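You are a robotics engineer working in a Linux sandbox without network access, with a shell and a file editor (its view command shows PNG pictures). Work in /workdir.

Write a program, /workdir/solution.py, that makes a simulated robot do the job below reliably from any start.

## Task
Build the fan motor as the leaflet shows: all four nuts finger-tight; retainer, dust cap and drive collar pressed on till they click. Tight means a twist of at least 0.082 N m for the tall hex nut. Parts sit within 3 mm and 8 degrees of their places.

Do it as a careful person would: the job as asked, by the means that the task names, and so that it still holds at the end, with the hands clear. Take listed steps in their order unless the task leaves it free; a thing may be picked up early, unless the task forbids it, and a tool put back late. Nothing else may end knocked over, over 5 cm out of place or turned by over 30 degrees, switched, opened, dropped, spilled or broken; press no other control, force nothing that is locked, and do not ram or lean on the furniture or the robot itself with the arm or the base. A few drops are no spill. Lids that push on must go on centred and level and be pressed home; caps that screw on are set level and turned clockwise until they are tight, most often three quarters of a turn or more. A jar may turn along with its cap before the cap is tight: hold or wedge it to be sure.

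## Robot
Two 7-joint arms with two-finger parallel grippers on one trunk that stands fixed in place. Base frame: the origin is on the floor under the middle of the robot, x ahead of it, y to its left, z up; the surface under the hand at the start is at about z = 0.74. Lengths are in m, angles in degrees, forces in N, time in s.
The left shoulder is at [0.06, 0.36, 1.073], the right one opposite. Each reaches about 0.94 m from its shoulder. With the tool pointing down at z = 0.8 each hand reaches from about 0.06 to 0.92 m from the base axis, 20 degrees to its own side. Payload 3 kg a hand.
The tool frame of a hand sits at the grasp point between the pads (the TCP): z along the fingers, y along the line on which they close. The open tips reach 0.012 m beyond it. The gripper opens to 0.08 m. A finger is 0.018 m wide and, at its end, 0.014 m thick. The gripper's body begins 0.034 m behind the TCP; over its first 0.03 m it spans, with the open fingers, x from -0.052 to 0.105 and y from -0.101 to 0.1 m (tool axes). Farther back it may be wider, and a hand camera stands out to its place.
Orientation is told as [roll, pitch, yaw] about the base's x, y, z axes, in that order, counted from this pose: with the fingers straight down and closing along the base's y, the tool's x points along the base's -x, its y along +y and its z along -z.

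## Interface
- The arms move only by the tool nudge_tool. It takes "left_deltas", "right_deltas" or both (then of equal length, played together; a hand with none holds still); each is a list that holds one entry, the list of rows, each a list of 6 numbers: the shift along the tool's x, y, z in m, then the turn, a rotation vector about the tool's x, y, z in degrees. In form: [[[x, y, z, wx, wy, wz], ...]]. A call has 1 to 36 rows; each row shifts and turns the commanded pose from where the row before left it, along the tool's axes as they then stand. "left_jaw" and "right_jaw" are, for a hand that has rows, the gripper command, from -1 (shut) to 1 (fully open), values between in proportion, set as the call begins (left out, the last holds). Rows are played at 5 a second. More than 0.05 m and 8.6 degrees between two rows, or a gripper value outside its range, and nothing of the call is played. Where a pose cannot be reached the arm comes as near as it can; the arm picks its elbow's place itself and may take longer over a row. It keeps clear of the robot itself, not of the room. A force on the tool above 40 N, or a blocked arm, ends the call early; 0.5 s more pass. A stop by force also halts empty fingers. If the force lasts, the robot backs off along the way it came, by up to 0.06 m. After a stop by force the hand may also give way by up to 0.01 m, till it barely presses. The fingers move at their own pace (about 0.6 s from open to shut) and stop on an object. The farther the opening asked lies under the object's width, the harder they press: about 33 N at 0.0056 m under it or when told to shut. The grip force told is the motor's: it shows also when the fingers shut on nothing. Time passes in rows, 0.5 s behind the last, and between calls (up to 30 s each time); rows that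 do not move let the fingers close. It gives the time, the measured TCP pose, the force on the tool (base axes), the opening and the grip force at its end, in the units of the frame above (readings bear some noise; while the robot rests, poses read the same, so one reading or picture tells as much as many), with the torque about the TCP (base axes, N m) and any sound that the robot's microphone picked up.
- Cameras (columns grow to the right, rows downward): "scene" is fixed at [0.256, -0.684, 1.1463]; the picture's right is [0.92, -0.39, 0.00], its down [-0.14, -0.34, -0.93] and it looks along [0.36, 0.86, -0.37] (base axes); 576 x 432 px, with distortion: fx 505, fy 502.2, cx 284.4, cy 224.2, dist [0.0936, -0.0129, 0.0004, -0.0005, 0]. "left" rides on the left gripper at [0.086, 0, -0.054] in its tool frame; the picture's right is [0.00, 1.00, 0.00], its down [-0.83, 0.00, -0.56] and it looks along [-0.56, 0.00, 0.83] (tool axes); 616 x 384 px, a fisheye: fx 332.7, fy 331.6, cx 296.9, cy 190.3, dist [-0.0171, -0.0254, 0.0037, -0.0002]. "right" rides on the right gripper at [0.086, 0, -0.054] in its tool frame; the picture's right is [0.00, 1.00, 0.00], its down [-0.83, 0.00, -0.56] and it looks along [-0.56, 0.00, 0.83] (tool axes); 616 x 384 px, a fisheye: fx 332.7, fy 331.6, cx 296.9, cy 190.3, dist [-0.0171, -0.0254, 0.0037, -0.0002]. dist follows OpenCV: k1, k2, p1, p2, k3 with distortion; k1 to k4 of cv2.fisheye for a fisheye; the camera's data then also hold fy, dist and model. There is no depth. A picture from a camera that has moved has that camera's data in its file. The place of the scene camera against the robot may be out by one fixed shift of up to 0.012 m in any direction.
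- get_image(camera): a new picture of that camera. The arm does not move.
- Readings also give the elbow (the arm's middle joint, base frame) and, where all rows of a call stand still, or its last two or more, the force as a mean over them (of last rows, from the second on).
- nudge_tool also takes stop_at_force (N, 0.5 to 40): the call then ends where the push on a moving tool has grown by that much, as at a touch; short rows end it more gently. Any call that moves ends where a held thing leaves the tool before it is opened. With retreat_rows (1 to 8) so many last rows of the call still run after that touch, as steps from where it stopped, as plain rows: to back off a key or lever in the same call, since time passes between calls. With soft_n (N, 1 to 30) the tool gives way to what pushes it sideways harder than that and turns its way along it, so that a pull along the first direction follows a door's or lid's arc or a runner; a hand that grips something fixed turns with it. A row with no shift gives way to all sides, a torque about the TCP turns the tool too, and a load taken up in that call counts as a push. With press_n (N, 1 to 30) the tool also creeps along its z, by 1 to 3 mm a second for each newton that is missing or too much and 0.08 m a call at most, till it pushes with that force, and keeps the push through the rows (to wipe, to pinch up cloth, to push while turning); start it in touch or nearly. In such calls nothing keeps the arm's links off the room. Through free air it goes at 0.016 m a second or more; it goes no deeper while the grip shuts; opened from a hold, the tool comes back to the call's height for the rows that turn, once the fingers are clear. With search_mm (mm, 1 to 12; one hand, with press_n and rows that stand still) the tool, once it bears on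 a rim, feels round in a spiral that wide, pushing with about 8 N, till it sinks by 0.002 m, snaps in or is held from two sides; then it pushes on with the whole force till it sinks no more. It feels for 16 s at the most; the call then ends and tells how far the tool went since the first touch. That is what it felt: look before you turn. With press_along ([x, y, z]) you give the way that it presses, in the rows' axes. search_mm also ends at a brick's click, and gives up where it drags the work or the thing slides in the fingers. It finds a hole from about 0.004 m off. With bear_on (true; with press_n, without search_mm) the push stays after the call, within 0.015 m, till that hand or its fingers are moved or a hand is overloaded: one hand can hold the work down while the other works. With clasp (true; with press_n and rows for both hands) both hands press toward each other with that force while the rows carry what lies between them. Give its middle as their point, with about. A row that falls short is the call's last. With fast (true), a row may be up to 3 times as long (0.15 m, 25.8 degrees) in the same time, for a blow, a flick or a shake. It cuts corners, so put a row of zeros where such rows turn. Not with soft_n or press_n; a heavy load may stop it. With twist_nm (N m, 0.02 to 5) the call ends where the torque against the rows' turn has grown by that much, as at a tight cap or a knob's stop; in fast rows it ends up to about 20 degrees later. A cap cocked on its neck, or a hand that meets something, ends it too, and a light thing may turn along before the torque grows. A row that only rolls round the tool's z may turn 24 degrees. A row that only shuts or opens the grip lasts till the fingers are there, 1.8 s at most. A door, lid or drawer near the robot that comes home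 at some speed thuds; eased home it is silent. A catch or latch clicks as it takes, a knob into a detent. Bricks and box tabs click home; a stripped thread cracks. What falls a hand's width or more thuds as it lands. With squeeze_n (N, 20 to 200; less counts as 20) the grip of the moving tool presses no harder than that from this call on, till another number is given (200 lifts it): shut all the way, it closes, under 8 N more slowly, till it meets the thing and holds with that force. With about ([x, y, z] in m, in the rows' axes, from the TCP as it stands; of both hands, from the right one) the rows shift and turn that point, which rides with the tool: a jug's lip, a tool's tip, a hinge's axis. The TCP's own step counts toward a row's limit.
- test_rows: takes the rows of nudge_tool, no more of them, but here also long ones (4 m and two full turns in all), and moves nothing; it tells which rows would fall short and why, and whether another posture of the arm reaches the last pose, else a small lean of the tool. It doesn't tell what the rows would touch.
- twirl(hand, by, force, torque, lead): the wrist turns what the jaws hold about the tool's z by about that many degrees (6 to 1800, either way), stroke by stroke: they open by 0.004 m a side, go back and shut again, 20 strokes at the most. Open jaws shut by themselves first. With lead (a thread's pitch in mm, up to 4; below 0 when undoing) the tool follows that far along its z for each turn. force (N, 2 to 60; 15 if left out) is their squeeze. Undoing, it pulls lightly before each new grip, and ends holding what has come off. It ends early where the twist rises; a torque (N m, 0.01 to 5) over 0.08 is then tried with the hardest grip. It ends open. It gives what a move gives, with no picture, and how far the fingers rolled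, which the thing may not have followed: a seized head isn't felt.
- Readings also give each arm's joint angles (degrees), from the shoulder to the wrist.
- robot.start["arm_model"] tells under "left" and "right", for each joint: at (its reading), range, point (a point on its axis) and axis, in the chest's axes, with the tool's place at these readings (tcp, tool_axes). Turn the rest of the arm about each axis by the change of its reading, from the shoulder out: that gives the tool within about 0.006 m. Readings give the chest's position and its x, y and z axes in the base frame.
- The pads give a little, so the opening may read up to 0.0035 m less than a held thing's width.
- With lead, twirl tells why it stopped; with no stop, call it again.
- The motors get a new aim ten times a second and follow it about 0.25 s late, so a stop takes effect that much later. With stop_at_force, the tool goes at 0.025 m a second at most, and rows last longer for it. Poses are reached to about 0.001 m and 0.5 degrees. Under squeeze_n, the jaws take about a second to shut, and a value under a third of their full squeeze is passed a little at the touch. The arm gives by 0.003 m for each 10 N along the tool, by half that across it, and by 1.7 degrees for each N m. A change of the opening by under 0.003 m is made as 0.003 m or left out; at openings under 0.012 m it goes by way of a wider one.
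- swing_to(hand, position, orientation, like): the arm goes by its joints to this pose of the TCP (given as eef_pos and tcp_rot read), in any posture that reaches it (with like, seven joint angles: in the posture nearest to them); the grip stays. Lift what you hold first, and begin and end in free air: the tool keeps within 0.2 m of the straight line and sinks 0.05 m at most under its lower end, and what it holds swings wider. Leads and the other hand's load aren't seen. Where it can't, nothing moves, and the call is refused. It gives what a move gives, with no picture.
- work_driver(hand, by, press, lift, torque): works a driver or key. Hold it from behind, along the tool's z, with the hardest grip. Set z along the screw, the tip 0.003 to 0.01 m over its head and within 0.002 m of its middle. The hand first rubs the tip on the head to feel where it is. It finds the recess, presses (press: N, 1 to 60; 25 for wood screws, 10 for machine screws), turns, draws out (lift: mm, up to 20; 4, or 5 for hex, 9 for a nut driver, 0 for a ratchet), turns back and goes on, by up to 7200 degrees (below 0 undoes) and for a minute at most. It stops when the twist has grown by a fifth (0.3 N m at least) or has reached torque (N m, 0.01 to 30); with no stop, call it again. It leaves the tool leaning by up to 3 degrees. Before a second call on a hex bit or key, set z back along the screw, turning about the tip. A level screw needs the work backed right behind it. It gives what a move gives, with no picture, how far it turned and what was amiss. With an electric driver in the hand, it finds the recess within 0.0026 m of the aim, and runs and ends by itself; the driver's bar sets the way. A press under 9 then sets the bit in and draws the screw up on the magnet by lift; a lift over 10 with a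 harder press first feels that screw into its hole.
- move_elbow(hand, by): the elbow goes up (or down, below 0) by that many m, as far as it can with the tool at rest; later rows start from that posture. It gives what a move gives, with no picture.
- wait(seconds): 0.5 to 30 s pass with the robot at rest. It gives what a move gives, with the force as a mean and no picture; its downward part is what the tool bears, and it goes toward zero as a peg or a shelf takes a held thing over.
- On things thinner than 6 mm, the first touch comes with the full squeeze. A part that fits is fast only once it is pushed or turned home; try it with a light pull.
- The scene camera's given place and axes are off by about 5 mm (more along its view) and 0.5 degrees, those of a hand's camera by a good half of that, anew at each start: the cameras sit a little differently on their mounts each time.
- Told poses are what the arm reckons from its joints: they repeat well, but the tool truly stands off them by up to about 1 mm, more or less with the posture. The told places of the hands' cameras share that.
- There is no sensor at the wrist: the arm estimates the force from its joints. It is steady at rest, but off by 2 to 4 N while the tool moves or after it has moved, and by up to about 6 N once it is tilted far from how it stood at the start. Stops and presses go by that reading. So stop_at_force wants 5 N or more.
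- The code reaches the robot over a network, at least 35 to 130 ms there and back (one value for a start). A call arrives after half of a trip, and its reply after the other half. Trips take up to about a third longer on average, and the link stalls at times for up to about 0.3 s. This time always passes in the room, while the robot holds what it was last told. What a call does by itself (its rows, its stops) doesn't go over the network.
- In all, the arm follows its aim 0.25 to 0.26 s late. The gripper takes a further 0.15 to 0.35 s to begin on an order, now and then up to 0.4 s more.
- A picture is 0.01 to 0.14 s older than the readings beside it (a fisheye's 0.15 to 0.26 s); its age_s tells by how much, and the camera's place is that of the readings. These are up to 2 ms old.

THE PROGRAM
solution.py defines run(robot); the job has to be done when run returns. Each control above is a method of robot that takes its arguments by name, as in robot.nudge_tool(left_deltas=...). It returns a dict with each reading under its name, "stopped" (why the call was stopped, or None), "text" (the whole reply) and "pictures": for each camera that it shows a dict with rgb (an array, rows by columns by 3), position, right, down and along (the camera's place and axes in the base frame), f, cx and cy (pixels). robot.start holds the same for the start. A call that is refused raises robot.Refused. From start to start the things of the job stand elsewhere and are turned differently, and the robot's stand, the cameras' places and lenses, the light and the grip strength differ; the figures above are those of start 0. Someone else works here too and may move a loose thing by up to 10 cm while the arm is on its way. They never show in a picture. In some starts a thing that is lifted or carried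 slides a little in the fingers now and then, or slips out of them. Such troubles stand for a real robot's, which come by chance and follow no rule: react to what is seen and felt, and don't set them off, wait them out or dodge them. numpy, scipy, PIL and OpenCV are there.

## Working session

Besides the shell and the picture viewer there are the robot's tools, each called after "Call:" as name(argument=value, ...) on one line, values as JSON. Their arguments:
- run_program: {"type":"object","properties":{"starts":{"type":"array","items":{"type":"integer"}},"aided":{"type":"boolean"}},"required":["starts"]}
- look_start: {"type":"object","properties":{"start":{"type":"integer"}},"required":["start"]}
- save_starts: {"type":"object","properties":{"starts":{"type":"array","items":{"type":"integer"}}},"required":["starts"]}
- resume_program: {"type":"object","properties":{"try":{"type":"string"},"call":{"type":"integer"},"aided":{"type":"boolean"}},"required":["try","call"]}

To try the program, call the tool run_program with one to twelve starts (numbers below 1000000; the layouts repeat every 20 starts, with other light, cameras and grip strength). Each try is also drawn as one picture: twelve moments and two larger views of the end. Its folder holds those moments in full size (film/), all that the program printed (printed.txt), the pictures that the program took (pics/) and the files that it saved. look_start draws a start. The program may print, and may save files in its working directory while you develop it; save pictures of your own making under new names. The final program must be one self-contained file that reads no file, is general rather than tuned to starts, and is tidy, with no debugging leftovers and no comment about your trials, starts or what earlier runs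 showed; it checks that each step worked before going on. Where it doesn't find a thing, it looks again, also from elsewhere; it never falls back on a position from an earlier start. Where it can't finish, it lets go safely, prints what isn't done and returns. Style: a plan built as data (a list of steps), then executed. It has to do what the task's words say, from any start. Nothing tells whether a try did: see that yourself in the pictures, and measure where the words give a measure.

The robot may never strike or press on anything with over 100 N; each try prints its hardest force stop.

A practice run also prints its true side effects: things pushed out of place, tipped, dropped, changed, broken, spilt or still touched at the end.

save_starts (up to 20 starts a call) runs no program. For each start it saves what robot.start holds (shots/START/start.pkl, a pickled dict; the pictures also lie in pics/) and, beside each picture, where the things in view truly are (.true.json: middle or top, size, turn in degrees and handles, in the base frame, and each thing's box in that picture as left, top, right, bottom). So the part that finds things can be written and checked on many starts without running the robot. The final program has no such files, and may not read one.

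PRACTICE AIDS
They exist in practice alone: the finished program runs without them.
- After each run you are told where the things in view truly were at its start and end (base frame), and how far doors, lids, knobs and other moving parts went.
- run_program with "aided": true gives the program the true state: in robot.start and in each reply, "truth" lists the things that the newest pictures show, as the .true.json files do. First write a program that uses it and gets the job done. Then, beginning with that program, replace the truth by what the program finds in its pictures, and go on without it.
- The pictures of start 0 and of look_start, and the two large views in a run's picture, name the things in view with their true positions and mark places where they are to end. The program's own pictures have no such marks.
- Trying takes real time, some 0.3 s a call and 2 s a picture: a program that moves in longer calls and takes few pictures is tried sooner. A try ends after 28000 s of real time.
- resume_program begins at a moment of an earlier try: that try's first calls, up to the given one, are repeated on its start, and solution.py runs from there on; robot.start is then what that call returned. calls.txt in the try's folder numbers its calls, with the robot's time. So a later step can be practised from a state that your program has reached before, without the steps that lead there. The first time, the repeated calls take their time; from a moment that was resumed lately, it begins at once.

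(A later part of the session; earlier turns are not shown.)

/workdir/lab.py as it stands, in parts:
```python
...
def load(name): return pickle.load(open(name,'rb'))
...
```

```bash
cd /workdir && sed -n 260,545p src/h_fitter.py; cat lab.py; cat devsol.py; cat rep.py; cat tl.sh
```

```text
            hand.load = Part(part.name, view.tcp.inverse() * part.pose)
        elif hand.read("finger_force") < 0.4:
            hand.lose_load()
        return hand.steady

    def places_to_put(self, hand, step):
        """Poses at which the load can be let go on the mat, each with the part as it will rest; the handiest first."""
        load, mat, room = hand.load, self.bench.mat, self.room()
        (yaw_now, lean_now), leans = hand.angles(hand.aim), upright_leans(load)
        lean = leans[0] if leans else plumb_lean(load) - np.sign(plumb_lean(load) - lean_now) * load.kind.lying
        free = cv2.dilate(room.heights, disc(26)) < mat.p[2] + 1
        takers = [other for other in self.hands if self.fitting_yaw(other, step) is not None] if leans else [hand]

        def awkwardness(spot):
            own, *others = (max(0, np.linalg.norm((spot - one.shoulder)[:2]) - 660) for one in (hand, *takers))
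            crowded = max(0, 130 - np.linalg.norm(spot - self.motor.pose.p)) + max(0, 30 - np.linalg.norm(spot - hand.origin[1].middle))
            return np.linalg.norm(spot - hand.aim.p) + 3 * (own + min(others, default=0) + crowded)

        for spot in sorted((spot for spot in mat.out(grid(400, 20)) if self.bench.inset(spot) > 45), key=awkwardness):
            for yaw in (yaw_now, 0, 45, -45, 90, -90, 180, 135, -135):
                turned = Part(load.name, Pose(R=tool(yaw, lean)) * load.pose)
                rested = Part(load.name, Pose(R=turn(z=turned.pose.yaw))) if leans else turned
                part, pose = Part(load.name, rested.resting(spot, mat.p[2])), turned.resting(spot, mat.p[2]) * load.pose.inverse()
                if not free[cells(part.corners)].all() or self.bench.inset(part.corners).min() < 10 or not hand.may_reach(pose, 780, 150):
                    continue
                lift = max(0, -room.gap(pose, hand.width + 10))
                if lift < 3:
                    yield pose.moved(vec(z=lift)), part
                    if leans and leans[0] < 45:
                        break

    def put_down(self, hand, step):
        """Set the load down where it is easier to take, standing if the hand can turn it so far; else where it came from."""
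        for pose, part in islice(self.places_to_put(hand, step), 60):
            if hand.reaches(pose):
                ways = self.ways_to_take(part, step, proper=part.pose.tilt < 4)
                if any(grasp.uprights and taker.reaches(grasp.pose) for taker, grasp in ways[:4]):
                    break
        else:
            pose, part = hand.origin
        log('PUT', part.middle, round(part.pose.tilt), np.round(hand.angles(pose)))  #DBG
        self.travel(hand, pose.moved(vec(z=22)))
        if hand.go(pose.moved(vec(z=5)), pace=2.5, stop_at_force=6):
            hand.go(pose.moved(vec(z=-1)), pace=0.7, rest=1, stop_at_force=5)
        self.let_go(hand, 12)
        hand.shift(vec(z=40), pace=8)
        self.bench.parts.append(part)

    # ------------------------------------------------------------ putting a part on the motor

    def over(self, hand, step, at, height):
        """The pose of the hand that has the load's foot at this place of the motor."""
        yaw = self.fitting_yaw(hand, step)
        if hand.load.kind.period == 90:
            yaw -= wrap(Pose(R=tool(yaw) @ hand.load.pose.R).yaw - yaw, 90)
        return Pose(self.motor.pose.out([*at, height]) - tool(yaw) @ hand.load.pose.p, tool(yaw))

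    def foot(self, hand):
        return self.motor.pose.into(hand.carried.pose.p)

    def see_motor(self, hand):
        """A picture that shows the motor. If it has been moved, the hand follows it."""
        place = self.motor.pose.inverse() * hand.aim
        for height in (180, 230, None):
            view = hand.look()
            if self.motor.locate(view, hand.carrying):
                return view
            show('no motor', view, [self.motor.body])  #DBG
            if height:
                self.rise(hand, height + (hand.load.pose.p[2] if hand.load else 0))
                if self.motor.search(hand.look(), hand.carrying):
                    self.bench.stale = True
                    self.travel(hand, self.motor.pose * place)
        raise Trouble("the motor is not in sight")

    def peck(self, hand, step, at, gate, offsets):
        """Try the part gently on an opening, at one offset after the other; give the place where it sank in, or None."""
        for offset in offsets:
            hand.settle(self.over(hand, step, np.add(at, offset), gate + 1.5))
            start = hand.aim
            hand.shift(vec(z=gate - 4 - self.foot(hand)[2]), pace=0.7, rest=2)
            log('peck', gate, np.array(offset), self.foot(hand) - [*at, gate], hand.force)  #DBG
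            if self.foot(hand)[2] < gate - 2.5:
                return np.add(at, offset)
            hand.go(start, pace=1.5)
        return None

    def onto_shaft(self, hand, step, height):
        for attempt in range(5):
            view = self.see_motor(hand)
            if not self.check_load(hand, view):
                return False
            top = self.motor.find_shaft(view, [hand.carried])
            if top is not None:
                hand.go(self.over(hand, step, top[:2], SHAFT_TOP + 5), pace=10)
                if self.peck(hand, step, top[:2], SHAFT_TOP, PECKS[3 * max(0, attempt - 1):][:3]) is not None:
                    return True
            hand.go(self.over(hand, step, (0, 0), height + 6 * (top is None)), pace=10, rest=3)
        return False

    def insert(self, hand, step):
        """Take the load down onto the motor as far as the hand has to; tell whether it got there."""
        shadow = hand.load.prisms[0].limits.min() + 7
        height = self.motor.top + max(12, step.on_shaft * 70 * shadow / (86 - shadow))
        self.travel(hand, self.over(hand, step, step.at, height))
        if step.on_shaft:
            if not self.onto_shaft(hand, step, height):
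                return False
        elif self.check_load(hand, self.see_motor(hand)):
            hand.settle(self.over(hand, step, step.at, height - 5), tolerance=0.5, tries=2)
        else:
            return False
        at = step.at
        for gate in step.gates:
            if self.foot(hand)[2] > gate + 5:
                hand.go(self.over(hand, step, at, gate + 4), pace=2 if step.on_shaft else 5, rest=2, stop_at_force=9)
                if not self.check_load(hand, self.see_motor(hand)) or self.foot(hand)[2] > gate + 6:
                    return False
            at = self.peck(hand, step, at, gate, PECKS)
            if at is None:
                return False
        last = step.drop or step.seat
        if self.foot(hand)[2] > last + 9:
            hand.go(self.over(hand, step, at, last + 7), pace=2.5, stop_at_force=9)
        for _ in range(3):
            hand.go(self.over(hand, step, at, step.drop or step.seat - 2), pace=0.8, rest=1, stop_at_force=6)
            log('lowered', self.foot(hand) - [*step.at, last], hand.force, bool(hand.reply['stopped']))  #DBG
            if self.foot(hand)[2] < last + {"": 1.5, "click": 3.5, "screw": 6.5}[step.finish]:
                break
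        return True

    @staticmethod
    def bear_down(hand, force, unloaded):
        """Press straight down in small steps, yielding sideways, till the force is reached or something clicks."""
        for _ in range(12):
            push = hand.force - unloaded
            if push[2] > force or hand.clicked:
                break
            hand.shift(vec(*0.17 * push[:2], -np.clip(0.35 * (force - push[2]), 1, 2.3)), pace=0.9, rest=2)

    @staticmethod
    def ease(hand):
        hand.go(Pose(hand.pose.p, hand.aim.R), pace=2.5, rest=1)

    def let_go(self, hand, play):
        self.ease(hand)
        hand.load = None
        hand.jaws(min(80, hand.width + play))

    def inspect(self, hand, step):
        """How far above its seat the step's part rests; None if it isn't on the motor."""
        self.rise(hand, 137)
        part = self.motor.find_part(self.see_motor(hand), step, hand.pose.yaw - self.motor.pose.yaw if step.name == "nut" else 0)
        return None if part is None else self.motor.pose.into(part.pose.p)[2] - step.seat

    def push_home(self, hand, step, gap, force):
        """Press the part down with the fingertips, astride the shaft or the stud."""
        top = max(step.seat + gap + max(prism.z1 for prism in KINDS[step.name].prisms), self.motor.top - 42)
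        R = tool(self.fitting_yaw(hand, step))
        above = Pose(self.motor.pose.out([*step.at, top + TIP + 2]), R)
        hand.jaws(10.5 if self.motor.has("rotor") else 0)
        hand.settle(Pose([*above.p[:2], hand.aim.p[2]], R))
        if hand.go(above, pace=4, rest=2, stop_at_force=9):
            self.bear_down(hand, force, hand.force)
        self.ease(hand)

    # ------------------------------------------------------------ nuts

    @staticmethod
    def stroke(hand, angle, sink):
        """Turn the nut, bearing on it by `sink` mm so that the motor stays put, and go back for the next sixth of a turn.

        Tell whether the nut is tight: it then cams the jaws apart.
        """
        tight = False
        if sink:
            hand.go(rest=5, opening=0, squeeze_n=NUT_SQUEEZE)
            width = hand.opening
            hand.shift(-sink * UP, pace=1.7)
            for _ in range(2):
                hand.roll(angle / 2)
                tight = hand.opening > width + 0.6
                log('stroke', round(angle), width, hand.opening, hand.force, hand.read('moment')[2], hand.read('finger_force'), tight)  #DBG
                if tight:
                    hand.roll(-6)
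                    break
            hand.shift(sink * UP, pace=1.7)
        else:
            hand.roll(angle, wait=3, opening=0)
        hand.roll(0 if tight else -60, wait=3, opening=NUT_OPENING, squeeze_n=200)
        return tight

    def screw(self, hand, step):
        """Run the nut down and tighten it, a sixth of a turn at a time, as the shaft leaves no room for more."""
        if globals().get('NOSCREW'): return True  #DBG
        strokes = 0
        hand.jaws(NUT_OPENING)
        while strokes < 2 * NUT_FREE_STROKES:
            hand.go(Pose(self.motor.pose.out([*step.at, NUT_TIPS + TIP]), tool(self.fitting_yaw(hand, step))), rest=2)
            view, yaw = self.see_motor(hand), self.fitting_yaw(hand, step)
            nut = self.motor.find_part(view, step, yaw - self.motor.pose.yaw)
            if nut is None:
                return False
            gap, lag = self.motor.pose.into(nut.pose.p)[2] - step.seat, (yaw - nut.pose.yaw + 6) % 60 - 6
            hand.settle(Pose([*nut.pose.p[:2], self.motor.floor + NUT_TIPS + TIP], tool(yaw - lag)), tolerance=0.4, tries=2)
            free = min(11, NUT_FREE_STROKES - strokes, int((gap - 0.5) / NUT_STROKE))
            log('NUT', strokes, round(gap, 2), round(lag, 1), free)  #DBG
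            for sink in [2.4] if strokes == 0 else [0] * free if free > 1 else [NUT_SINK] * 3:
                if self.stroke(hand, 60 - lag, sink):
                    log('TIGHT', strokes + 1)  #DBG
                    return gap < 1.5
                strokes, lag = strokes + 1, 0
        return False

    # ------------------------------------------------------------ a step of the leaflet

    def set_on(self, step):
        """Fetch a part and set it on the motor; give the hand that did it, or None if the part had to be put down again."""
        hand = self.fetch(step)
        if not self.insert(hand, step):
            self.rise(hand, self.motor.top + 12 + hand.load.pose.p[2])
            self.put_down(hand, step)
            return None
        if step.finish == "click":
            self.bear_down(hand, 33, hand.force * (1, 1, 0))
            log('pressed', self.foot(hand), hand.force, hand.clicked)  #DBG
        self.let_go(hand, 7)
        return hand

    def carry_out(self, step):
        fitters = [hand for hand in self.hands if self.fitting_yaw(hand, step) is not None]
        for _ in range(7 if fitters else 0):
            for hand in self.hands:
                hand.clicked = False
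            try:
                hand = self.set_on(step)
            except Dropped:  # it may have fallen into its place
                hand = min(fitters, key=lambda hand: np.linalg.norm(hand.aim.p - self.motor.pose.p))
                self.travel(hand, Pose(self.motor.pose.out([*step.at, 137]), tool(self.fitting_yaw(hand, step))))
            if hand is None:
                continue
            tight = step.finish != "screw" or self.screw(hand, step)
            gap = self.inspect(hand, step)
            if globals().get('NOSCREW') and step.name == 'nut' and gap: gap = 0  #DBG
            if gap is None:
                self.take_inventory(self.photograph(0))
                continue
            if not tight:
                raise Trouble("a nut could not be tightened")
            if gap > 1.8 or step.finish == "click" and not hand.clicked:
                self.push_home(hand, step, gap, 33 if step.finish == "click" else 8)
                gap = self.inspect(hand, step)
            if gap is None or gap > 2.2:
                raise Trouble(f"the {step.name} does not go home")
            self.motor.built.append(step)
            return
        raise Trouble(f"the {step.name} could not be put on")

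    def stand_clear(self):
        """Put down whatever is held and take both hands away."""
        for hand in sorted(self.hands, key=lambda hand: hand.load is None):
            with suppress(Trouble, hand.robot.Refused):
                if hand.load:
                    self.rise(hand, self.motor.top + 12 + hand.load.pose.p[2])
                    self.put_down(hand, PLAN[len(self.motor.built)])
            with suppress(Trouble, hand.robot.Refused):
                self.travel(hand, hand.home)


def run(robot):
    fitter = Fitter(robot)
    try:
        fitter.prepare()
        for step in PLAN:
            if [s is step for s in PLAN].index(True) < len(fitter.motor.built): continue  #DBG
            if len(fitter.motor.built) >= globals().get('UNTIL', 99): break  #DBG
            log('STEP', step.name, robot.n, max(h.reply['t'] for h in fitter.hands), time.strftime('%H:%M:%S')); checkpoint(fitter)  #DBG
            fitter.carry_out(step)
        print("The motor is built.")
    except (Trouble, robot.Refused) as trouble:
        done = len(fitter.motor.built) if fitter.motor else 0
        print(f"Stopped: {trouble}. Not done: {', '.join(step.name for step in PLAN[done:])}.")
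    fitter.stand_clear()
"""development helpers (not part of the solution)"""
import glob,pickle,time,os,sys,json
for f in sorted(glob.glob('/workdir/src/*.py')): exec(compile(open(f).read(),f,'exec'))
np.set_printoptions(precision=2,suppress=True,linewidth=200)
LOG=None
def log(*a):
    global LOG
    LOG=LOG or open('log.txt','w'); print(*a,file=LOG,flush=True)
class Tap:
    """logs every call"""
    def __init__(s,r): 
        s.r=r; s.lastmove=0; s.truth=None; s.start=dict(r.start); s.Refused=r.Refused; s.n=0; s.t0=time.time()
        if len(s.start.get('pictures',{}))<3: s.start['pictures']=load('/workdir/shots/0/start.pkl')['pictures']
    def __getattr__(s,name):
        def f(**k):
            r=getattr(s.r,name)(**k); s.n+=1
            if name=='nudge_tool': s.lastmove=s.n
            if r.get('truth') and name=='get_image': s.truth=r['truth']
            if name not in('get_image','test_rows'):
                for h in('left','right'):
                    if h+'_deltas' in k or k.get('hand')==h:
                        o={a:(round(b,2) if isinstance(b,float) else b) for a,b in k.items() if not a.endswith('deltas') and a!='hand'}
                        ex=[(a+': '+str(v))[:200] for a,v in r.items() if not a.startswith(('left_','right_','chest')) and a not in('t','text','stopped','truth','pictures') and 'joints allow' not in a and 'stops so far' not in a]
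                        log(' #%d'%s.n,h[0],name if name!='nudge_tool' else '',np.round(np.array(r[h+'_eef_pos'])*1000,1).tolist(),r[h+'_tcp_rot'],'F',r[h+'_contact_force'],'Mz',r[h+'_moment'][2],'o',round(r[h+'_opening']*1000,1),r[h+'_finger_force'],o or '',ex or '')
            return r
        return f
def overlay(view,bodies,others=(),r=None,size=400,at=None):
    uv=np.vstack([view.outline(b,[o for o in list(others)+list(bodies) if o is not b])[1] for b in bodies]) if bodies else np.zeros((0,2))
    if at is not None: m=np.round(view.project(at))
    elif len(uv): m=np.round((uv.min(0)+uv.max(0))/2)
    else: m=np.array([308,192.]); r=r or 190
    r=r or int((uv.max(0)-uv.min(0)).max()/2+12)
    im=cv2.getRectSubPix(np.ascontiguousarray(view.rgb),(2*r+1,2*r+1),(float(m[0]),float(m[1])))
    im=cv2.resize((255*(im/255.)**.7).astype(np.uint8),(size,size),interpolation=cv2.INTER_CUBIC); k=size/(2*r+1)
    for u in ((uv-m+r+.5)*k-.5): cv2.circle(im,(int(round(u[0])),int(round(u[1]))),1,(255,0,255),-1)
    return np.ascontiguousarray(im[::-1,::-1])
from dev import sheet
def dump(name,obj): pickle.dump(obj,open(name,'wb'))
def load(name): return pickle.load(open(name,'rb'))
def _gs(s): d=dict(s.__dict__); d.pop('robot',None); d['reply']={k:v for k,v in d['reply'].items() if k!='pictures'}; return d
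Hand.__getstate__=_gs
def _vg(s): d=dict(s.__dict__); d.pop('tones',None); d.pop('colours',None); return d
def _vs(s,d): s.__dict__.update(d); s.tones=cv2.GaussianBlur(np.sqrt(s.rgb.astype(np.float32)+8),(0,0),0.7)
View.__getstate__=_vg; View.__setstate__=_vs
def ps(p): return f'{p.p} r{rotvec(p.R)}'
SHOWN=[]; NSHOW=[0]; TAP=[None]; NKEEP=Counter()
def show(tag,view,bodies,others=(),r=None):
    try: im=overlay(view,bodies,others,r,size=260)
    except Exception as e: log('show failed',e); return
    NSHOW[0]+=1; n=TAP[0].n if TAP[0] else 0
    if len(SHOWN)==24: SHOWN.clear()
    cv2.putText(im,f'#{n} {tag}',(3,14),cv2.FONT_HERSHEY_SIMPLEX,0.5,(255,255,0),1,cv2.LINE_AA); SHOWN.append(im)
    ims=SHOWN+[np.zeros_like(im)]*(-len(SHOWN)%6)
    k=(NSHOW[0]-1)//24
    cv2.imwrite(f'ov{k:02d}.jpg',np.vstack([np.hstack(ims[i:i+6]) for i in range(0,len(ims),6)])[:,:,::-1],[1,88])
    os.makedirs('vw',exist_ok=True); dump(f'vw/{n}_{tag.replace(" ","_")}.pkl',(view,bodies,list(others)))
    log('   [ov%02d]'%k)
def keep(tag,obj):
    NKEEP[tag]+=1; dump(f'{tag}{NKEEP[tag]}.pkl',obj)
def checkpoint(fitter):
    k=len(fitter.motor.built); dump(f'ck{k}.pkl',(fitter,TAP[0].lastmove)); log('CK',k,TAP[0].lastmove)
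def main(robot):
    tap=TAP[0]=Tap(robot)
    if os.path.exists('/workdir/resume.txt'):
        fitter,n=load(open('/workdir/resume.txt').read().strip()); tap.n=n
        for h in fitter.hands: h.robot=tap
        fitter.prepare=lambda:None
        globals()['Fitter']=lambda r:fitter
        Fitter0.__getstate__=lambda s:{k:v for k,v in s.__dict__.items() if k!='prepare'}
        Fitter0.__reduce__=lambda s:(mkfitter,(),s.__getstate__())
    run(tap)
Fitter0=Fitter
def mkfitter(): return Fitter0.__new__(Fitter0)
def _ms(s,d): s.__dict__.update(d); s.__dict__.setdefault('stand',s.pose)
Motor.__setstate__=_ms
import sys
sys.path.insert(0, '/workdir')
import lab
def run(robot):
    lab.main(robot)
def rep(f,a,b):
    f='/workdir/src/'+{'a':'a_geometry','b':'b_shapes','c':'c_vision','d':'d_hand','e':'e_bench','f':'f_room','g':'g_motor','h':'h_fitter'}[f]+'.py'
    s=open(f).read(); assert s.count(a)==1,(f,s.count(a),a); open(f,'w').write(s.replace(a,b))
#!/bin/bash
# text lines of a log, without the routine ones
grep -v '^ #\|^   \[ov\|^CK' $1/log.txt | cut -c1-${W:-140} | grep -v "^motor 0.[5-9]\|^hover 0.[6-9]\|^down 0.[5-9]\|^load.*True\|^shaft 0.[6-9]\|^hover 1.0\|^down 1.0"
```

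```bash
cd /workdir && ls runs | tail -15; ls runs/031_start39 | head -60; for s in 31 34 38 39; do echo "== $s"; grep -n -B6 -A1 "DROPPED" runs/031_start$s/log.txt | grep -v "^\S*   \[ov" | cut -c1-230 | head -70; done
```

```text
030_start4
030_start5
030_start6
031_start22
031_start23
031_start27
031_start28
031_start29
031_start31
031_start32
031_start34
031_start35
031_start37
031_start38
031_start39
calls.txt
ck0.pkl
ck1.pkl
ck10.pkl
ck11.pkl
ck12.pkl
ck13.pkl
ck14.pkl
ck15.pkl
ck16.pkl
ck17.pkl
ck18.pkl
ck19.pkl
ck2.pkl
ck3.pkl
ck4.pkl
ck5.pkl
ck6.pkl
ck7.pkl
ck8.pkl
ck9.pkl
film
film.png
log.txt
ov00.jpg
ov01.jpg
ov02.jpg
ov03.jpg
ov04.jpg
ov05.jpg
ov06.jpg
pics
printed.txt
solution.py
survey1.pkl
survey10.pkl
survey11.pkl
survey2.pkl
survey3.pkl
survey4.pkl
survey5.pkl
survey6.pkl
survey7.pkl
survey8.pkl
survey9.pkl
vw
== 31
164- #188 l  [636.3, 149.1, 783.8] [0.0, -0.1, -0.3] F [-0.2, -1.0, 2.8] Mz 0.07 o 22.1 0.7  
165- #189 l  [636.1, 149.5, 778.0] [0.0, -0.1, -0.3] F [-0.7, 0.1, 2.3] Mz 0.0 o 22.1 0.9  
166-peck 18.7 [0 0] [-0.11  0.18 -4.2 ] [-0.7  0.1  2.3]
167- #190 l  [636.5, 149.2, 774.1] [0.0, -0.1, -0.3] F [0.0, 0.0, 2.2] Mz 0.06 o 22.1 0.9 {'stop_at_force': 6} 
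168-lowered [ 0.29 -0.12  0.3 ] [0.  0.  2.2] False
169- #191 l  [637.2, 149.1, 774.5] [0.0, -0.1, -0.3] F [-1.2, 0.1, 3.6] Mz 0.07 o 19.0 21.9  
170:DROPPED felt ring [637.2 149.1 774.5] 19.0
171- #192 l  [637.2, 149.2, 774.5] [0.0, -0.1, -0.3] F [-1.2, 0.2, 2.9] Mz 0.08 o 30.3 0.0 {'left_jaw': -0.24} 
== 34
620- #586 r  [453.8, -320.5, 769.4] [-0.2, 0.1, -0.1] F [-0.6, -1.0, 0.0] Mz 0.11 o 10.9 31.0 {'right_jaw': -1.0} 
621- #587 r  [453.8, -320.7, 809.8] [-0.1, 0.1, -0.1] F [0.4, -0.4, 0.2] Mz 0.05 o 10.9 30.8  
622-load sleeve 0.84 slid 0.53 [-0.68  0.41 21.57] opening 10.9 30.8 True
624- #589 r  [454.1, -320.4, 897.1] [-0.1, 0.2, -0.1] F [0.5, -2.2, -0.7] Mz 0.09 o 10.9 31.2  
625- #590 r  [483.9, -246.1, 897.4] [-0.3, 0.2, -0.2] F [0.4, 0.1, 0.6] Mz 0.2 o 0.0 24.3  ['heard: thud', 'stopped in row 3 (right hand): the held thing left the tool; the commanded pose is now the measured one']
626:DROPPED sleeve [ 483.9 -246.1  897.4] 0.0
627- #591 r  [484.0, -245.7, 897.5] [-0.3, 0.1, -0.2] F [0.1, -0.6, -0.5] Mz 0.14 o 18.9 0.0 {'right_jaw': -0.53} 
--
1727- #1491 l  [631.8, 51.9, 843.3] [0.0, -0.3, 0.5] F [-2.0, 0.6, -0.9] Mz 0.31 o 21.7 2.4  
1728- #1492 l  [631.1, 52.0, 844.1] [0.0, -0.3, 0.0] F [-3.3, 0.8, -1.2] Mz 0.14 o 21.7 2.9  
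1729- #1493 l  [631.3, 52.1, 838.0] [0.0, -0.3, 0.0] F [-2.4, 0.3, -0.4] Mz 0.19 o 22.0 2.9  
1730-peck 79.5 [0 0] [ 0.38  0.15 -4.56] [-2.4  0.3 -0.4]
1731- #1494 l  [631.3, 52.2, 835.2] [0.1, -0.3, 0.0] F [-2.1, 0.0, -0.4] Mz 0.26 o 21.4 1.3 {'stop_at_force': 6} ['stopped in row 5 (left hand): the held thing left the tool; the commanded pose is now the measured one']
1732:DROPPED felt ring [631.3  52.2 835.2] 21.4
1733- #1495 l  [631.3, 52.2, 835.2] [0.1, -0.3, 0.0] F [-2.1, 0.1, -0.5] Mz 0.26 o 30.4 0.1 {'left_jaw': -0.24} 
== 38
646- #595 r  [310.2, -135.1, 860.3] [-0.4, -24.4, 0.4] F [-0.2, 1.8, 0.8] Mz -0.17 o 25.6 0.1  ['right hand out of reach, approached as far as the arm can: row 1 (row 1: joint 7 at its end (1 is at the shoulder); short by 0.034 m 
647- #596 r  [310.2, -135.1, 860.3] [-0.4, -24.4, 0.4] F [-0.2, 1.7, 0.9] Mz -0.17 o 25.6 0.1  ["right hand out of reach, approached as far as the arm can: row 1 (row 1: the arm would meet the robot's body; short by 0.027 m and 0.
648-down 0.85 [-0.2  -0.05 -0.  ] [ 35.06  -0.19 109.64]
649- #598 r  [309.9, -135.0, 861.3] [-0.5, -24.9, -0.1] F [-0.2, 2.1, 1.2] Mz -0.1 o 25.6 0.0  
650- #599 r  [309.9, -135.0, 861.3] [-0.5, -24.9, -0.1] F [-0.4, 2.4, 1.2] Mz -0.11 o 25.6 0.0  ["right hand out of reach, approached as far as the arm can: row 1 (row 1: the arm would meet the robot's body; short by 0.027 m and 0
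651- #600 r  [309.9, -135.0, 861.3] [-0.5, -24.9, -0.1] F [-0.2, 2.4, 1.1] Mz -0.11 o 0.0 25.5 {'right_jaw': -1.0} 
652:DROPPED sleeve [ 309.9 -135.   861.3] 0.0
653- #601 r  [309.9, -135.0, 861.3] [-0.5, -24.9, -0.1] F [-0.3, 2.3, 1.2] Mz -0.11 o 19.0 0.2 {'right_jaw': -0.53} 
--
1592- #1328 l  [564.2, 473.1, 813.5] [0.5, -0.1, -0.1] F [1.7, -2.6, 1.1] Mz -0.11 o 37.0 0.2  
1593- #1329 l  [564.2, 473.1, 763.0] [0.5, 0.0, -0.1] F [1.3, -2.6, 1.8] Mz -0.22 o 37.0 0.0 {'stop_at_force': 9} 
1594- #1330 l  [564.4, 473.1, 763.1] [0.5, 0.0, -0.1] F [2.1, -2.1, 2.6] Mz -0.1 o 37.0 0.1  
1595- #1331 l  [564.0, 473.1, 762.9] [0.5, 0.0, -0.1] F [1.9, -2.9, 1.8] Mz -0.34 o 37.0 0.0  
1596-down 0.87 [ 1.3   0.24 -0.  ] [ 0.08 -0.68 14.78]
1597- #1333 l  [564.0, 473.1, 762.9] [0.5, 0.0, -0.1] F [2.1, -2.9, 1.7] Mz -0.32 o 21.6 2.3 {'left_jaw': -0.46} ['stopped in row 4 (left hand): the held thing left the tool; the commanded pose is now the measured one']
1598:DROPPED felt ring [564.  473.1 762.9] 21.6
1599- #1334 l  [564.0, 473.1, 762.9] [0.5, 0.0, -0.1] F [2.0, -2.9, 1.8] Mz -0.32 o 30.6 0.1 {'left_jaw': -0.24} 
== 39
233- #243 l  [440.5, 130.8, 774.1] [0.0, -0.1, -21.3] F [-1.0, 0.6, -0.8] Mz -0.06 o 57.8 34.3 {'left_jaw': -1.0} 
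234- #244 l  [440.1, 131.3, 814.2] [0.0, -0.2, -21.3] F [2.6, -1.0, -4.3] Mz -0.14 o 57.8 33.7  
235-load stator 0.81 slid 0.34 [ 0.11 -0.33 25.88] opening 57.8 33.7 True
237- #246 l  [439.5, 131.0, 865.5] [0.0, -0.2, -21.3] F [0.2, 2.0, -5.9] Mz -0.12 o 57.8 33.9  
238- #247 l  [583.1, 145.3, 865.4] [0.0, -0.2, -5.7] F [0.4, 0.6, -2.3] Mz -0.06 o 0.0 24.5  ['heard: thud', 'stopped in row 6 (left hand): the held thing left the tool; the commanded pose is now the measured one']
239:DROPPED stator [583.1 145.3 865.4] 0.0
240- #248 l  [583.1, 145.2, 865.4] [0.0, -0.3, -5.7] F [-0.2, 0.5, -0.9] Mz -0.02 o 65.0 0.1 {'left_jaw': 0.63} 
--
767- #819 l  [464.1, 22.3, 768.7] [0.1, 0.0, 0.2] F [-0.8, 0.5, -1.4] Mz -0.14 o 26.0 0.1  
768-down 0.71 [1.91 0.09 0.  ] [-1.35  0.33 20.52]
769- #821 l  [465.2, 22.0, 768.2] [0.1, 0.0, 0.2] F [-0.1, 2.3, 1.0] Mz -0.09 o 26.0 0.0  
770- #822 l  [465.0, 22.4, 769.7] [0.1, 0.0, 0.2] F [-0.1, 2.1, -0.9] Mz -0.21 o 26.0 0.1  
771- #823 l  [465.0, 22.4, 769.7] [0.1, 0.0, -0.3] F [0.9, 1.3, -0.8] Mz -0.19 o 10.5 34.5 {'left_jaw': -1.0} 
772- #824 l  [465.2, 23.3, 809.5] [0.1, 0.0, -0.3] F [-0.2, 1.4, -4.1] Mz -0.21 o 0.0 26.1  ['stopped in row 8 (left hand): the held thing left the tool; the commanded pose is now the measured one']
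773:DROPPED sleeve [465.2  23.3 809.5] 0.0
774- #825 l  [465.1, 23.3, 809.5] [0.1, 0.0, -0.3] F [-0.2, 1.5, -4.2] Mz -0.2 o 19.0 0.1 {'left_jaw': -0.53} 
--
902-down 0.79 [ 1.74 -0.08  0.02] [-0.63  0.2  12.79]
903- #929 r  [627.4, -0.1, 768.5] [0.3, -0.1, -0.2] F [-1.1, -2.5, 1.6] Mz 0.05 o 57.0 33.6 {'right_jaw': -1.0} 
904- #930 r  [627.4, -0.2, 807.7] [0.3, -0.1, -0.2] F [-0.9, -1.3, -0.6] Mz 0.1 o 57.0 33.9  
905-load bell 0.73 slid 0.18 [-0.65  0.16 12.75] opening 57.0 33.9 True
907- #932 r  [627.2, -1.2, 874.1] [0.2, 0.0, -0.2] F [-1.0, -1.4, 0.3] Mz 0.07 o 0.0 24.0  ['stopped in row 4 (right hand): the held thing left the tool; the commanded pose is now the measured one']
908:DROPPED bell [627.2  -1.2 874.1] 0.0
909- #933 r  [627.2, -1.1, 874.0] [0.3, 0.0, -0.2] F [-1.2, -1.3, 0.3] Mz 0.07 o 65.5 0.0 {'right_jaw': 0.64} 
--
995-shaft 0.64 [ -0.26   0.09 111.1 ]
997- #1037 l  [637.4, 149.4, 876.3] [0.4, 0.0, -0.9] F [-0.6, -0.7, -1.3] Mz 0.16 o 57.0 33.7  
998- #1038 l  [637.4, 149.6, 873.1] [0.4, 0.0, -0.9] F [-1.5, 0.2, -0.1] Mz 0.12 o 57.0 33.7  
999- #1039 l  [637.4, 149.6, 872.8] [0.4, 0.0, -0.9] F [-2.2, 0.7, -1.9] Mz -0.03 o 57.0 34.0  
1000- #1040 l  [636.5, 149.9, 872.6] [0.2, 0.0, -0.9] F [-1.3, -1.4, -1.1] Mz -0.08 o 21.5 0.1  ['stopped in row 4 (left hand): the held thing left the tool; the commanded pose is now the measured one']
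1001:DROPPED bell [636.5 149.9 872.6] 21.5
1002- #1041 l  [636.6, 149.8, 872.6] [0.2, 0.0, -0.8] F [-0.3, 0.2, -2.8] Mz -0.13 o 65.5 0.1 {'left_jaw': 0.64} 
--
1690- #1583 r  [520.4, -125.9, 765.0] [-0.1, 0.2, -32.3] F [-1.6, -1.8, 0.3] Mz 0.14 o 11.5 34.1 {'right_jaw': -1.0} 
1691- #1584 r  [519.4, -126.2, 805.3] [-0.1, 0.2, -32.3] F [-2.1, -0.9, -1.0] Mz -0.04 o 11.5 34.3  
1692-load nut 0.91 slid 0.26 [-0.79  0.22 16.9 ] opening 11.5 34.3 True
1694- #1586 r  [519.5, -125.1, 891.8] [-0.1, 0.2, -32.3] F [-1.3, -1.0, -1.4] Mz -0.04 o 11.5 34.8  
1695- #1587 r  [538.2, -66.3, 891.6] [-0.5, 0.1, 5.4] F [-1.3, -2.6, -0.6] Mz 0.04 o 0.0 26.8  ['heard: thud', 'stopped in row 6 (right hand): the held thing left the tool; the commanded pose is now the measured one']
1696:DROPPED nut [538.2 -66.3 891.6] 0.0
1697- #1588 r  [538.3, -66.7, 891.7] [-0.4, 0.1, 5.3] F [-1.3, -2.8, -0.9] Mz 0.06 o 19.0 0.2 {'right_jaw': -0.52} 
--
1806- #1721 r  [539.6, -188.8, 765.1] [-0.3, -0.2, -6.5] F [-0.9, -0.1, 1.3] Mz 0.0 o 11.5 33.7 {'right_jaw': -1.0} 
1807- #1722 r  [539.5, -188.7, 805.0] [-0.3, -0.2, -6.5] F [-1.4, -1.9, -0.8] Mz -0.07 o 11.5 33.9  
1808-load nut 0.92 slid 0.32 [-0.28  0.27 17.01] opening 11.5 33.9 True
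1810- #1724 r  [539.0, -187.7, 891.5] [-0.3, -0.2, -6.5] F [-1.4, -1.6, -1.3] Mz 0.03 o 11.5 33.9  
1811- #1725 r  [593.7, 68.7, 891.3] [0.1, 0.3, 111.5] F [-1.5, -1.8, 0.4] Mz 0.0 o 0.0 26.7  ['heard: thud', 'stopped in row 17 (right hand): the held thing left the tool; the commanded pose is now the measured one']
1812:DROPPED nut [593.7  68.7 891.3] 0.0
1813- #1726 r  [593.7, 68.7, 891.1] [0.1, 0.3, 111.5] F [-1.8, -1.9, 0.4] Mz 0.02 o 19.0 0.0 {'right_jaw': -0.52} 
--
2135- #2008 l  [421.6, 207.3, 811.0] [0.0, -0.5, -11.8] F [-0.5, 0.2, -4.0] Mz -0.07 o 36.7 0.1  
2136- #2009 l  [422.3, 207.0, 761.3] [-0.1, -0.4, -11.7] F [-0.4, -0.4, -3.2] Mz -0.08 o 36.7 0.1 {'stop_at_force': 9} 
2137- #2010 l  [422.1, 207.0, 761.1] [-0.1, -0.4, -11.7] F [0.0, -0.1, -3.0] Mz -0.18 o 36.7 0.1  
2138- #2011 l  [422.0, 206.9, 761.8] [-0.1, -0.4, -11.7] F [-0.6, 0.8, -2.9] Mz -0.25 o 36.7 0.0  
2139-down 0.67 [0.06 0.07 0.97] [-3.47  0.81 14.88]
2140- #2013 l  [422.1, 206.9, 761.8] [-0.1, -0.4, -11.7] F [-0.8, 0.6, -3.0] Mz -0.24 o 21.3 4.6 {'left_jaw': -0.46} ['stopped in row 3 (left hand): the held thing left the tool; the commanded pose is now the measured one']
2141:DROPPED felt ring [422.1 206.9 761.8] 21.3
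2142- #2014 l  [422.1, 206.9, 761.8] [-0.1, -0.4, -11.7] F [-0.7, 0.6, -2.8] Mz -0.25 o 30.2 0.0 {'left_jaw': -0.24} 
--
2331-down 0.79 [ 1.15 -0.09 -0.  ] [-0.15 -0.07 14.7 ]
2332- #2196 r  [438.9, -87.7, 762.9] [-0.1, 0.1, -0.4] F [-1.9, -1.4, 1.2] Mz 0.09 o 19.0 34.0 {'right_jaw': -1.0} 
2333- #2197 r  [438.9, -87.8, 802.4] [-0.1, 0.1, -0.4] F [-1.2, -1.0, -0.7] Mz 0.04 o 19.0 34.1  
2334-load collar 0.9 slid 0.47 [-0.59  0.21 14.7 ] opening 19.0 34.1 True
2336- #2199 r  [438.8, -88.1, 888.9] [-0.1, 0.2, -0.4] F [-1.7, -1.1, 1.2] Mz -0.09 o 0.0 25.9  ['heard: thud', 'stopped in row 5 (right hand): the held thing left the tool; the commanded pose is now the measured one']
2337:DROPPED collar [438.8 -88.1 888.9] 0.0
2338- #2200 r  [438.8, -88.0, 888.9] [-0.1, 0.2, -0.4] F [-1.8, -0.9, 1.1] Mz -0.1 o 27.0 0.0 {'right_jaw': -0.33} 
--
2392- #2265 r  [440.0, -88.0, 763.0] [-0.1, 0.0, 0.0] F [-1.9, -1.9, 0.4] Mz 0.12 o 34.0 0.0  
2393- #2266 r  [440.0, -88.0, 763.0] [-0.1, 0.0, 0.0] F [-1.9, -1.8, 0.3] Mz 0.12 o 18.7 33.6 {'right_jaw': -1.0} 
2394- #2267 r  [440.0, -87.5, 803.1] [-0.1, 0.0, 0.0] F [-1.4, -2.1, -0.3] Mz 0.11 o 18.7 33.6  
2395-load collar 0.89 slid 0.2 [-0.28  0.21 14.82] opening 18.7 33.6 True
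```

```bash
cd /workdir && for s in 22 28 31 35 38; do echo "== $s: $(grep -c 'out of reach' runs/031_start$s/log.txt)"; grep -n -B4 -m2 "out of reach" runs/031_start$s/log.txt | grep -v "^\S*   \[ov" | cut -c1-330 | head -12; done
```

```text
== 22: 39
257- #285 l  [650.9, 91.5, 803.6] [-0.1, 0.0, 0.1] F [0.2, 0.0, -0.4] Mz 0.03 o 28.5 31.0  
258-load retainer 0.73 slid 0.63 [-0.18 -0.14 16.58] opening 28.5 31.0 True
260- #287 l  [651.0, 92.0, 855.7] [-0.1, 0.0, 0.1] F [1.8, 0.3, -0.5] Mz -0.04 o 28.5 31.2  
261: #288 l  [677.6, -11.6, 855.2] [0.1, -0.2, 0.1] F [1.3, -0.2, 2.6] Mz -0.12 o 28.5 30.5  ['left hand out of reach, approached as far as the arm can: row 4 (row 4: joint 1 at its end (1 is at the shoulder); short by 0.01 m and 0.0 degrees)']
262: #289 l  [677.7, -11.5, 855.6] [0.0, -0.2, 0.1] F [1.4, -0.2, 2.6] Mz -0.11 o 28.5 30.9  ['left hand out of reach, approached as far as the arm can: row 1 (row 1: joint 1 at its end (1 is at the shoulder); short by 0.02 m and 0.0 degrees)']
== 28: 37
777- #690 l  [651.5, 169.8, 804.3] [0.1, -0.2, 21.2] F [0.7, 0.3, 0.5] Mz -0.06 o 11.5 32.2  
778-load nut 0.89 slid 0.15 [ 0.58  0.03 16.27] opening 11.5 32.2 True
780- #692 l  [651.4, 171.1, 890.0] [0.2, -0.1, 21.2] F [0.7, 0.8, 0.8] Mz -0.17 o 11.5 31.6  
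781: #693 l  [613.1, 82.0, 890.6] [-0.1, 0.4, 70.6] F [0.2, 0.1, 0.7] Mz -0.1 o 11.5 31.9  ['left hand out of reach, approached as far as the arm can: row 8 (row 8: joint 1, 7 at its end (1 is at the shoulder); short by 0.009 m and 4.0 degrees)']
782: #694 l  [612.0, 82.4, 890.5] [-0.1, 0.4, 71.1] F [0.3, 0.3, 1.3] Mz -0.09 o 11.5 32.1  ['left hand out of reach, approached as far as the arm can: row 1 (row 1: joint 1, 7 at its end (1 is at the shoulder); short by 0.01 m and 4.0 degrees)']
== 31: 1
1239- #1000 r  [412.5, -205.9, 811.9] [0.2, -25.0, 2.0] F [0.4, 0.3, -0.4] Mz 0.12 o 28.6 0.1  
1240-hover 0.88 [-0.94  0.   -0.  ] [-0.    0.    0.42]
1242- #1002 r  [411.6, -205.9, 807.4] [0.1, -25.0, 2.5] F [-0.1, -1.3, -0.3] Mz 0.17 o 28.6 0.0  
1243: #1003 r  [412.1, -205.4, 766.0] [0.1, -25.0, 2.5] F [-0.6, -1.3, 0.9] Mz 0.18 o 28.6 0.0 {'stop_at_force': 9} ['right hand out of reach, approached as far as the arm can: row 9 (row 9: joint 6 at its end (1 is at the shoulder); short by 0.003 m and 0.0 degrees)']
== 35: 2
639-CK 12 522
640-CHOICE nut [ 319.71 -157.14  745.88] 0 right [  0. -25.] False 4.4
641- #525 r  [538.8, -49.2, 886.3] [-0.1, -0.3, 0.4] F [0.1, 2.4, -0.6] Mz 0.09 o 65.9 0.1  
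642- #526 r  [319.5, -157.0, 885.7] [0.2, -25.3, 0.0] F [1.2, 2.9, 0.0] Mz 0.1 o 27.8 0.1 {'right_jaw': -0.3} 
643: #527 r  [319.7, -156.6, 867.2] [0.2, -25.3, 0.0] F [0.6, 3.7, 1.3] Mz -0.02 o 27.8 0.0  ['right hand out of reach, approached as far as the arm can: row 2 (row 2: joint 7 at its end (1 is at the shoulder); short by 0.018 m and 0.0 degrees)']
644: #528 r  [319.7, -156.9, 866.0] [-0.4, -25.1, 0.2] F [0.8, 2.9, 1.8] Mz 0.03 o 27.8 0.0  ['right hand out of reach, approached as far as the arm can: row 1 (row 1: joint 7 at its end (1 is at the shoulder); short by 0.026 m and 0.0 degrees)']
== 38: 10
636-CK 10 585
637-CHOICE sleeve [ 314.37 -135.95  745.98] 90 right [  0. -25.] False 3.5
638- #588 r  [560.2, 128.0, 886.8] [-0.1, 0.0, -0.6] F [0.0, 0.3, 0.4] Mz 0.11 o 18.6 0.1  
639- #589 r  [310.0, -135.1, 887.3] [0.1, -25.0, 0.1] F [0.1, 1.6, 0.8] Mz -0.15 o 25.6 0.1 {'right_jaw': -0.35} 
640: #590 r  [310.5, -135.0, 864.9] [0.1, -25.0, 0.1] F [-0.7, 1.5, 1.0] Mz -0.08 o 25.6 0.0  ['right hand out of reach, approached as far as the arm can: row 2 (row 2: joint 7 at its end (1 is at the shoulder); short by 0.016 m and 0.0 degrees)']
641: #591 r  [310.5, -135.1, 862.9] [-0.5, -24.9, 0.4] F [-1.2, 0.8, 0.5] Mz -0.16 o 25.6 0.1  ['right hand out of reach, approached as far as the arm can: row 1 (row 1: joint 7 at its end (1 is at the shoulder); short by 0.025 m and 0.0 degrees)']
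```

```bash
cd /workdir && python3 -c "
import pickle,numpy as np
s=pickle.load(open('shots/0/start.pkl','rb'))
import json
print(s.keys())
m=s['arm_model']
print(json.dumps(m,indent=0,default=str).replace('\n',' ')[:3500])
"; head -5 runs/031_start22/calls.txt | cut -c1-300
```

```text
dict_keys(['stopped', 'text', 't', 'left_eef_pos', 'left_tcp_rot', 'left_contact_force', 'left_moment', 'left_opening', 'left_finger_force', 'left_joint angles', 'left_elbow', 'right_eef_pos', 'right_tcp_rot', 'right_contact_force', 'right_moment', 'right_opening', 'right_finger_force', 'right_joint angles', 'right_elbow', 'chest position', 'chest axes', 'pictures', 'arm_model'])
{ "left": { "at": [ 5.28, 0.17, 2.08, 125.37, -0.01, 54.47, 7.37 ], "range": [ [ -164.0, 164.0 ], [ -99.0, 99.0 ], [ -164.0, 164.0 ], [ 6.0, 174.0 ], [ -164.0, 164.0 ], [ -33.0, 179.0 ], [ -209.0, 119.0 ] ], "point": [ [ 0.06, 0.36, 0.0 ], [ 0.06, 0.36, 0.0 ], [ 0.0609, 0.3599, 0.316 ], [ 0.1427, 0.3493, 0.3158 ], [ 0.5002, 0.3031, 0.1597 ], [ 0.5002, 0.3031, 0.1597 ], [ 0.5875, 0.2918, 0.0527 ] ], "axis": [ [ 0.0, 0.0, -1.0 ], [ 0.0921, 0.9958, 0.0 ], [ -0.0029, 0.0003, -1.0 ], [ 0.1282, 0.9917, -0.0001 ], [ -0.807, 0.1044, 0.5812 ], [ 0.1284, 0.9917, 0.0001 ], [ 0.0001, -0.0001, 1.0 ] ], "slides": [ false, false, false, false, false, false, false ], "tcp": [ 0.5875, 0.2918, -0.0473 ], "tool_axes": [ [ -1.0, 0.0001, 0.0001 ], [ 0.0001, 1.0, 0.0001 ], [ -0.0001, 0.0001, -1.0 ] ] }, "right": { "at": [ 19.11, -4.72, 5.01, 129.06, 0.49, 55.65, 23.81 ], "range": [ [ -164.0, 164.0 ], [ -99.0, 99.0 ], [ -164.0, 164.0 ], [ 6.0, 174.0 ], [ -164.0, 164.0 ], [ -33.0, 179.0 ], [ -209.0, 119.0 ] ], "point": [ [ 0.06, -0.36, 0.0 ], [ 0.06, -0.36, 0.0 ], [ 0.0354, -0.3685, 0.3149 ], [ 0.1105, -0.3349, 0.3217 ], [ 0.4428, -0.1874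, 0.1731 ], [ 0.4428, -0.1874, 0.1731 ], [ 0.5233, -0.1518, 0.0661 ] ], "axis": [ [ 0.0, 0.0, 1.0 ], [ -0.3274, 0.9449, 0.0 ], [ -0.0777, -0.0269, 0.9966 ], [ -0.4084, 0.9128, -0.0072 ], [ 0.7552, 0.3335, -0.5643 ], [ -0.404, 0.9148, -0.0001 ], [ -0.0001, -0.0001, -1.0 ] ], "slides": [ false, false, false, false, false, false, false ], "tcp": [ 0.5232, -0.1518, -0.0339 ], "tool_axes": [ [ -1.0, -0.0003, 0.0001 ], [ -0.0003, 1.0, -0.0001 ], [ -0.0001, -0.0001, -1.0 ] ] } }
1 1.6 s nudge_tool
2 2.7 s nudge_tool
3 4.5 s nudge_tool
4 5.6 s nudge_tool
5 5.7 s get_image
```

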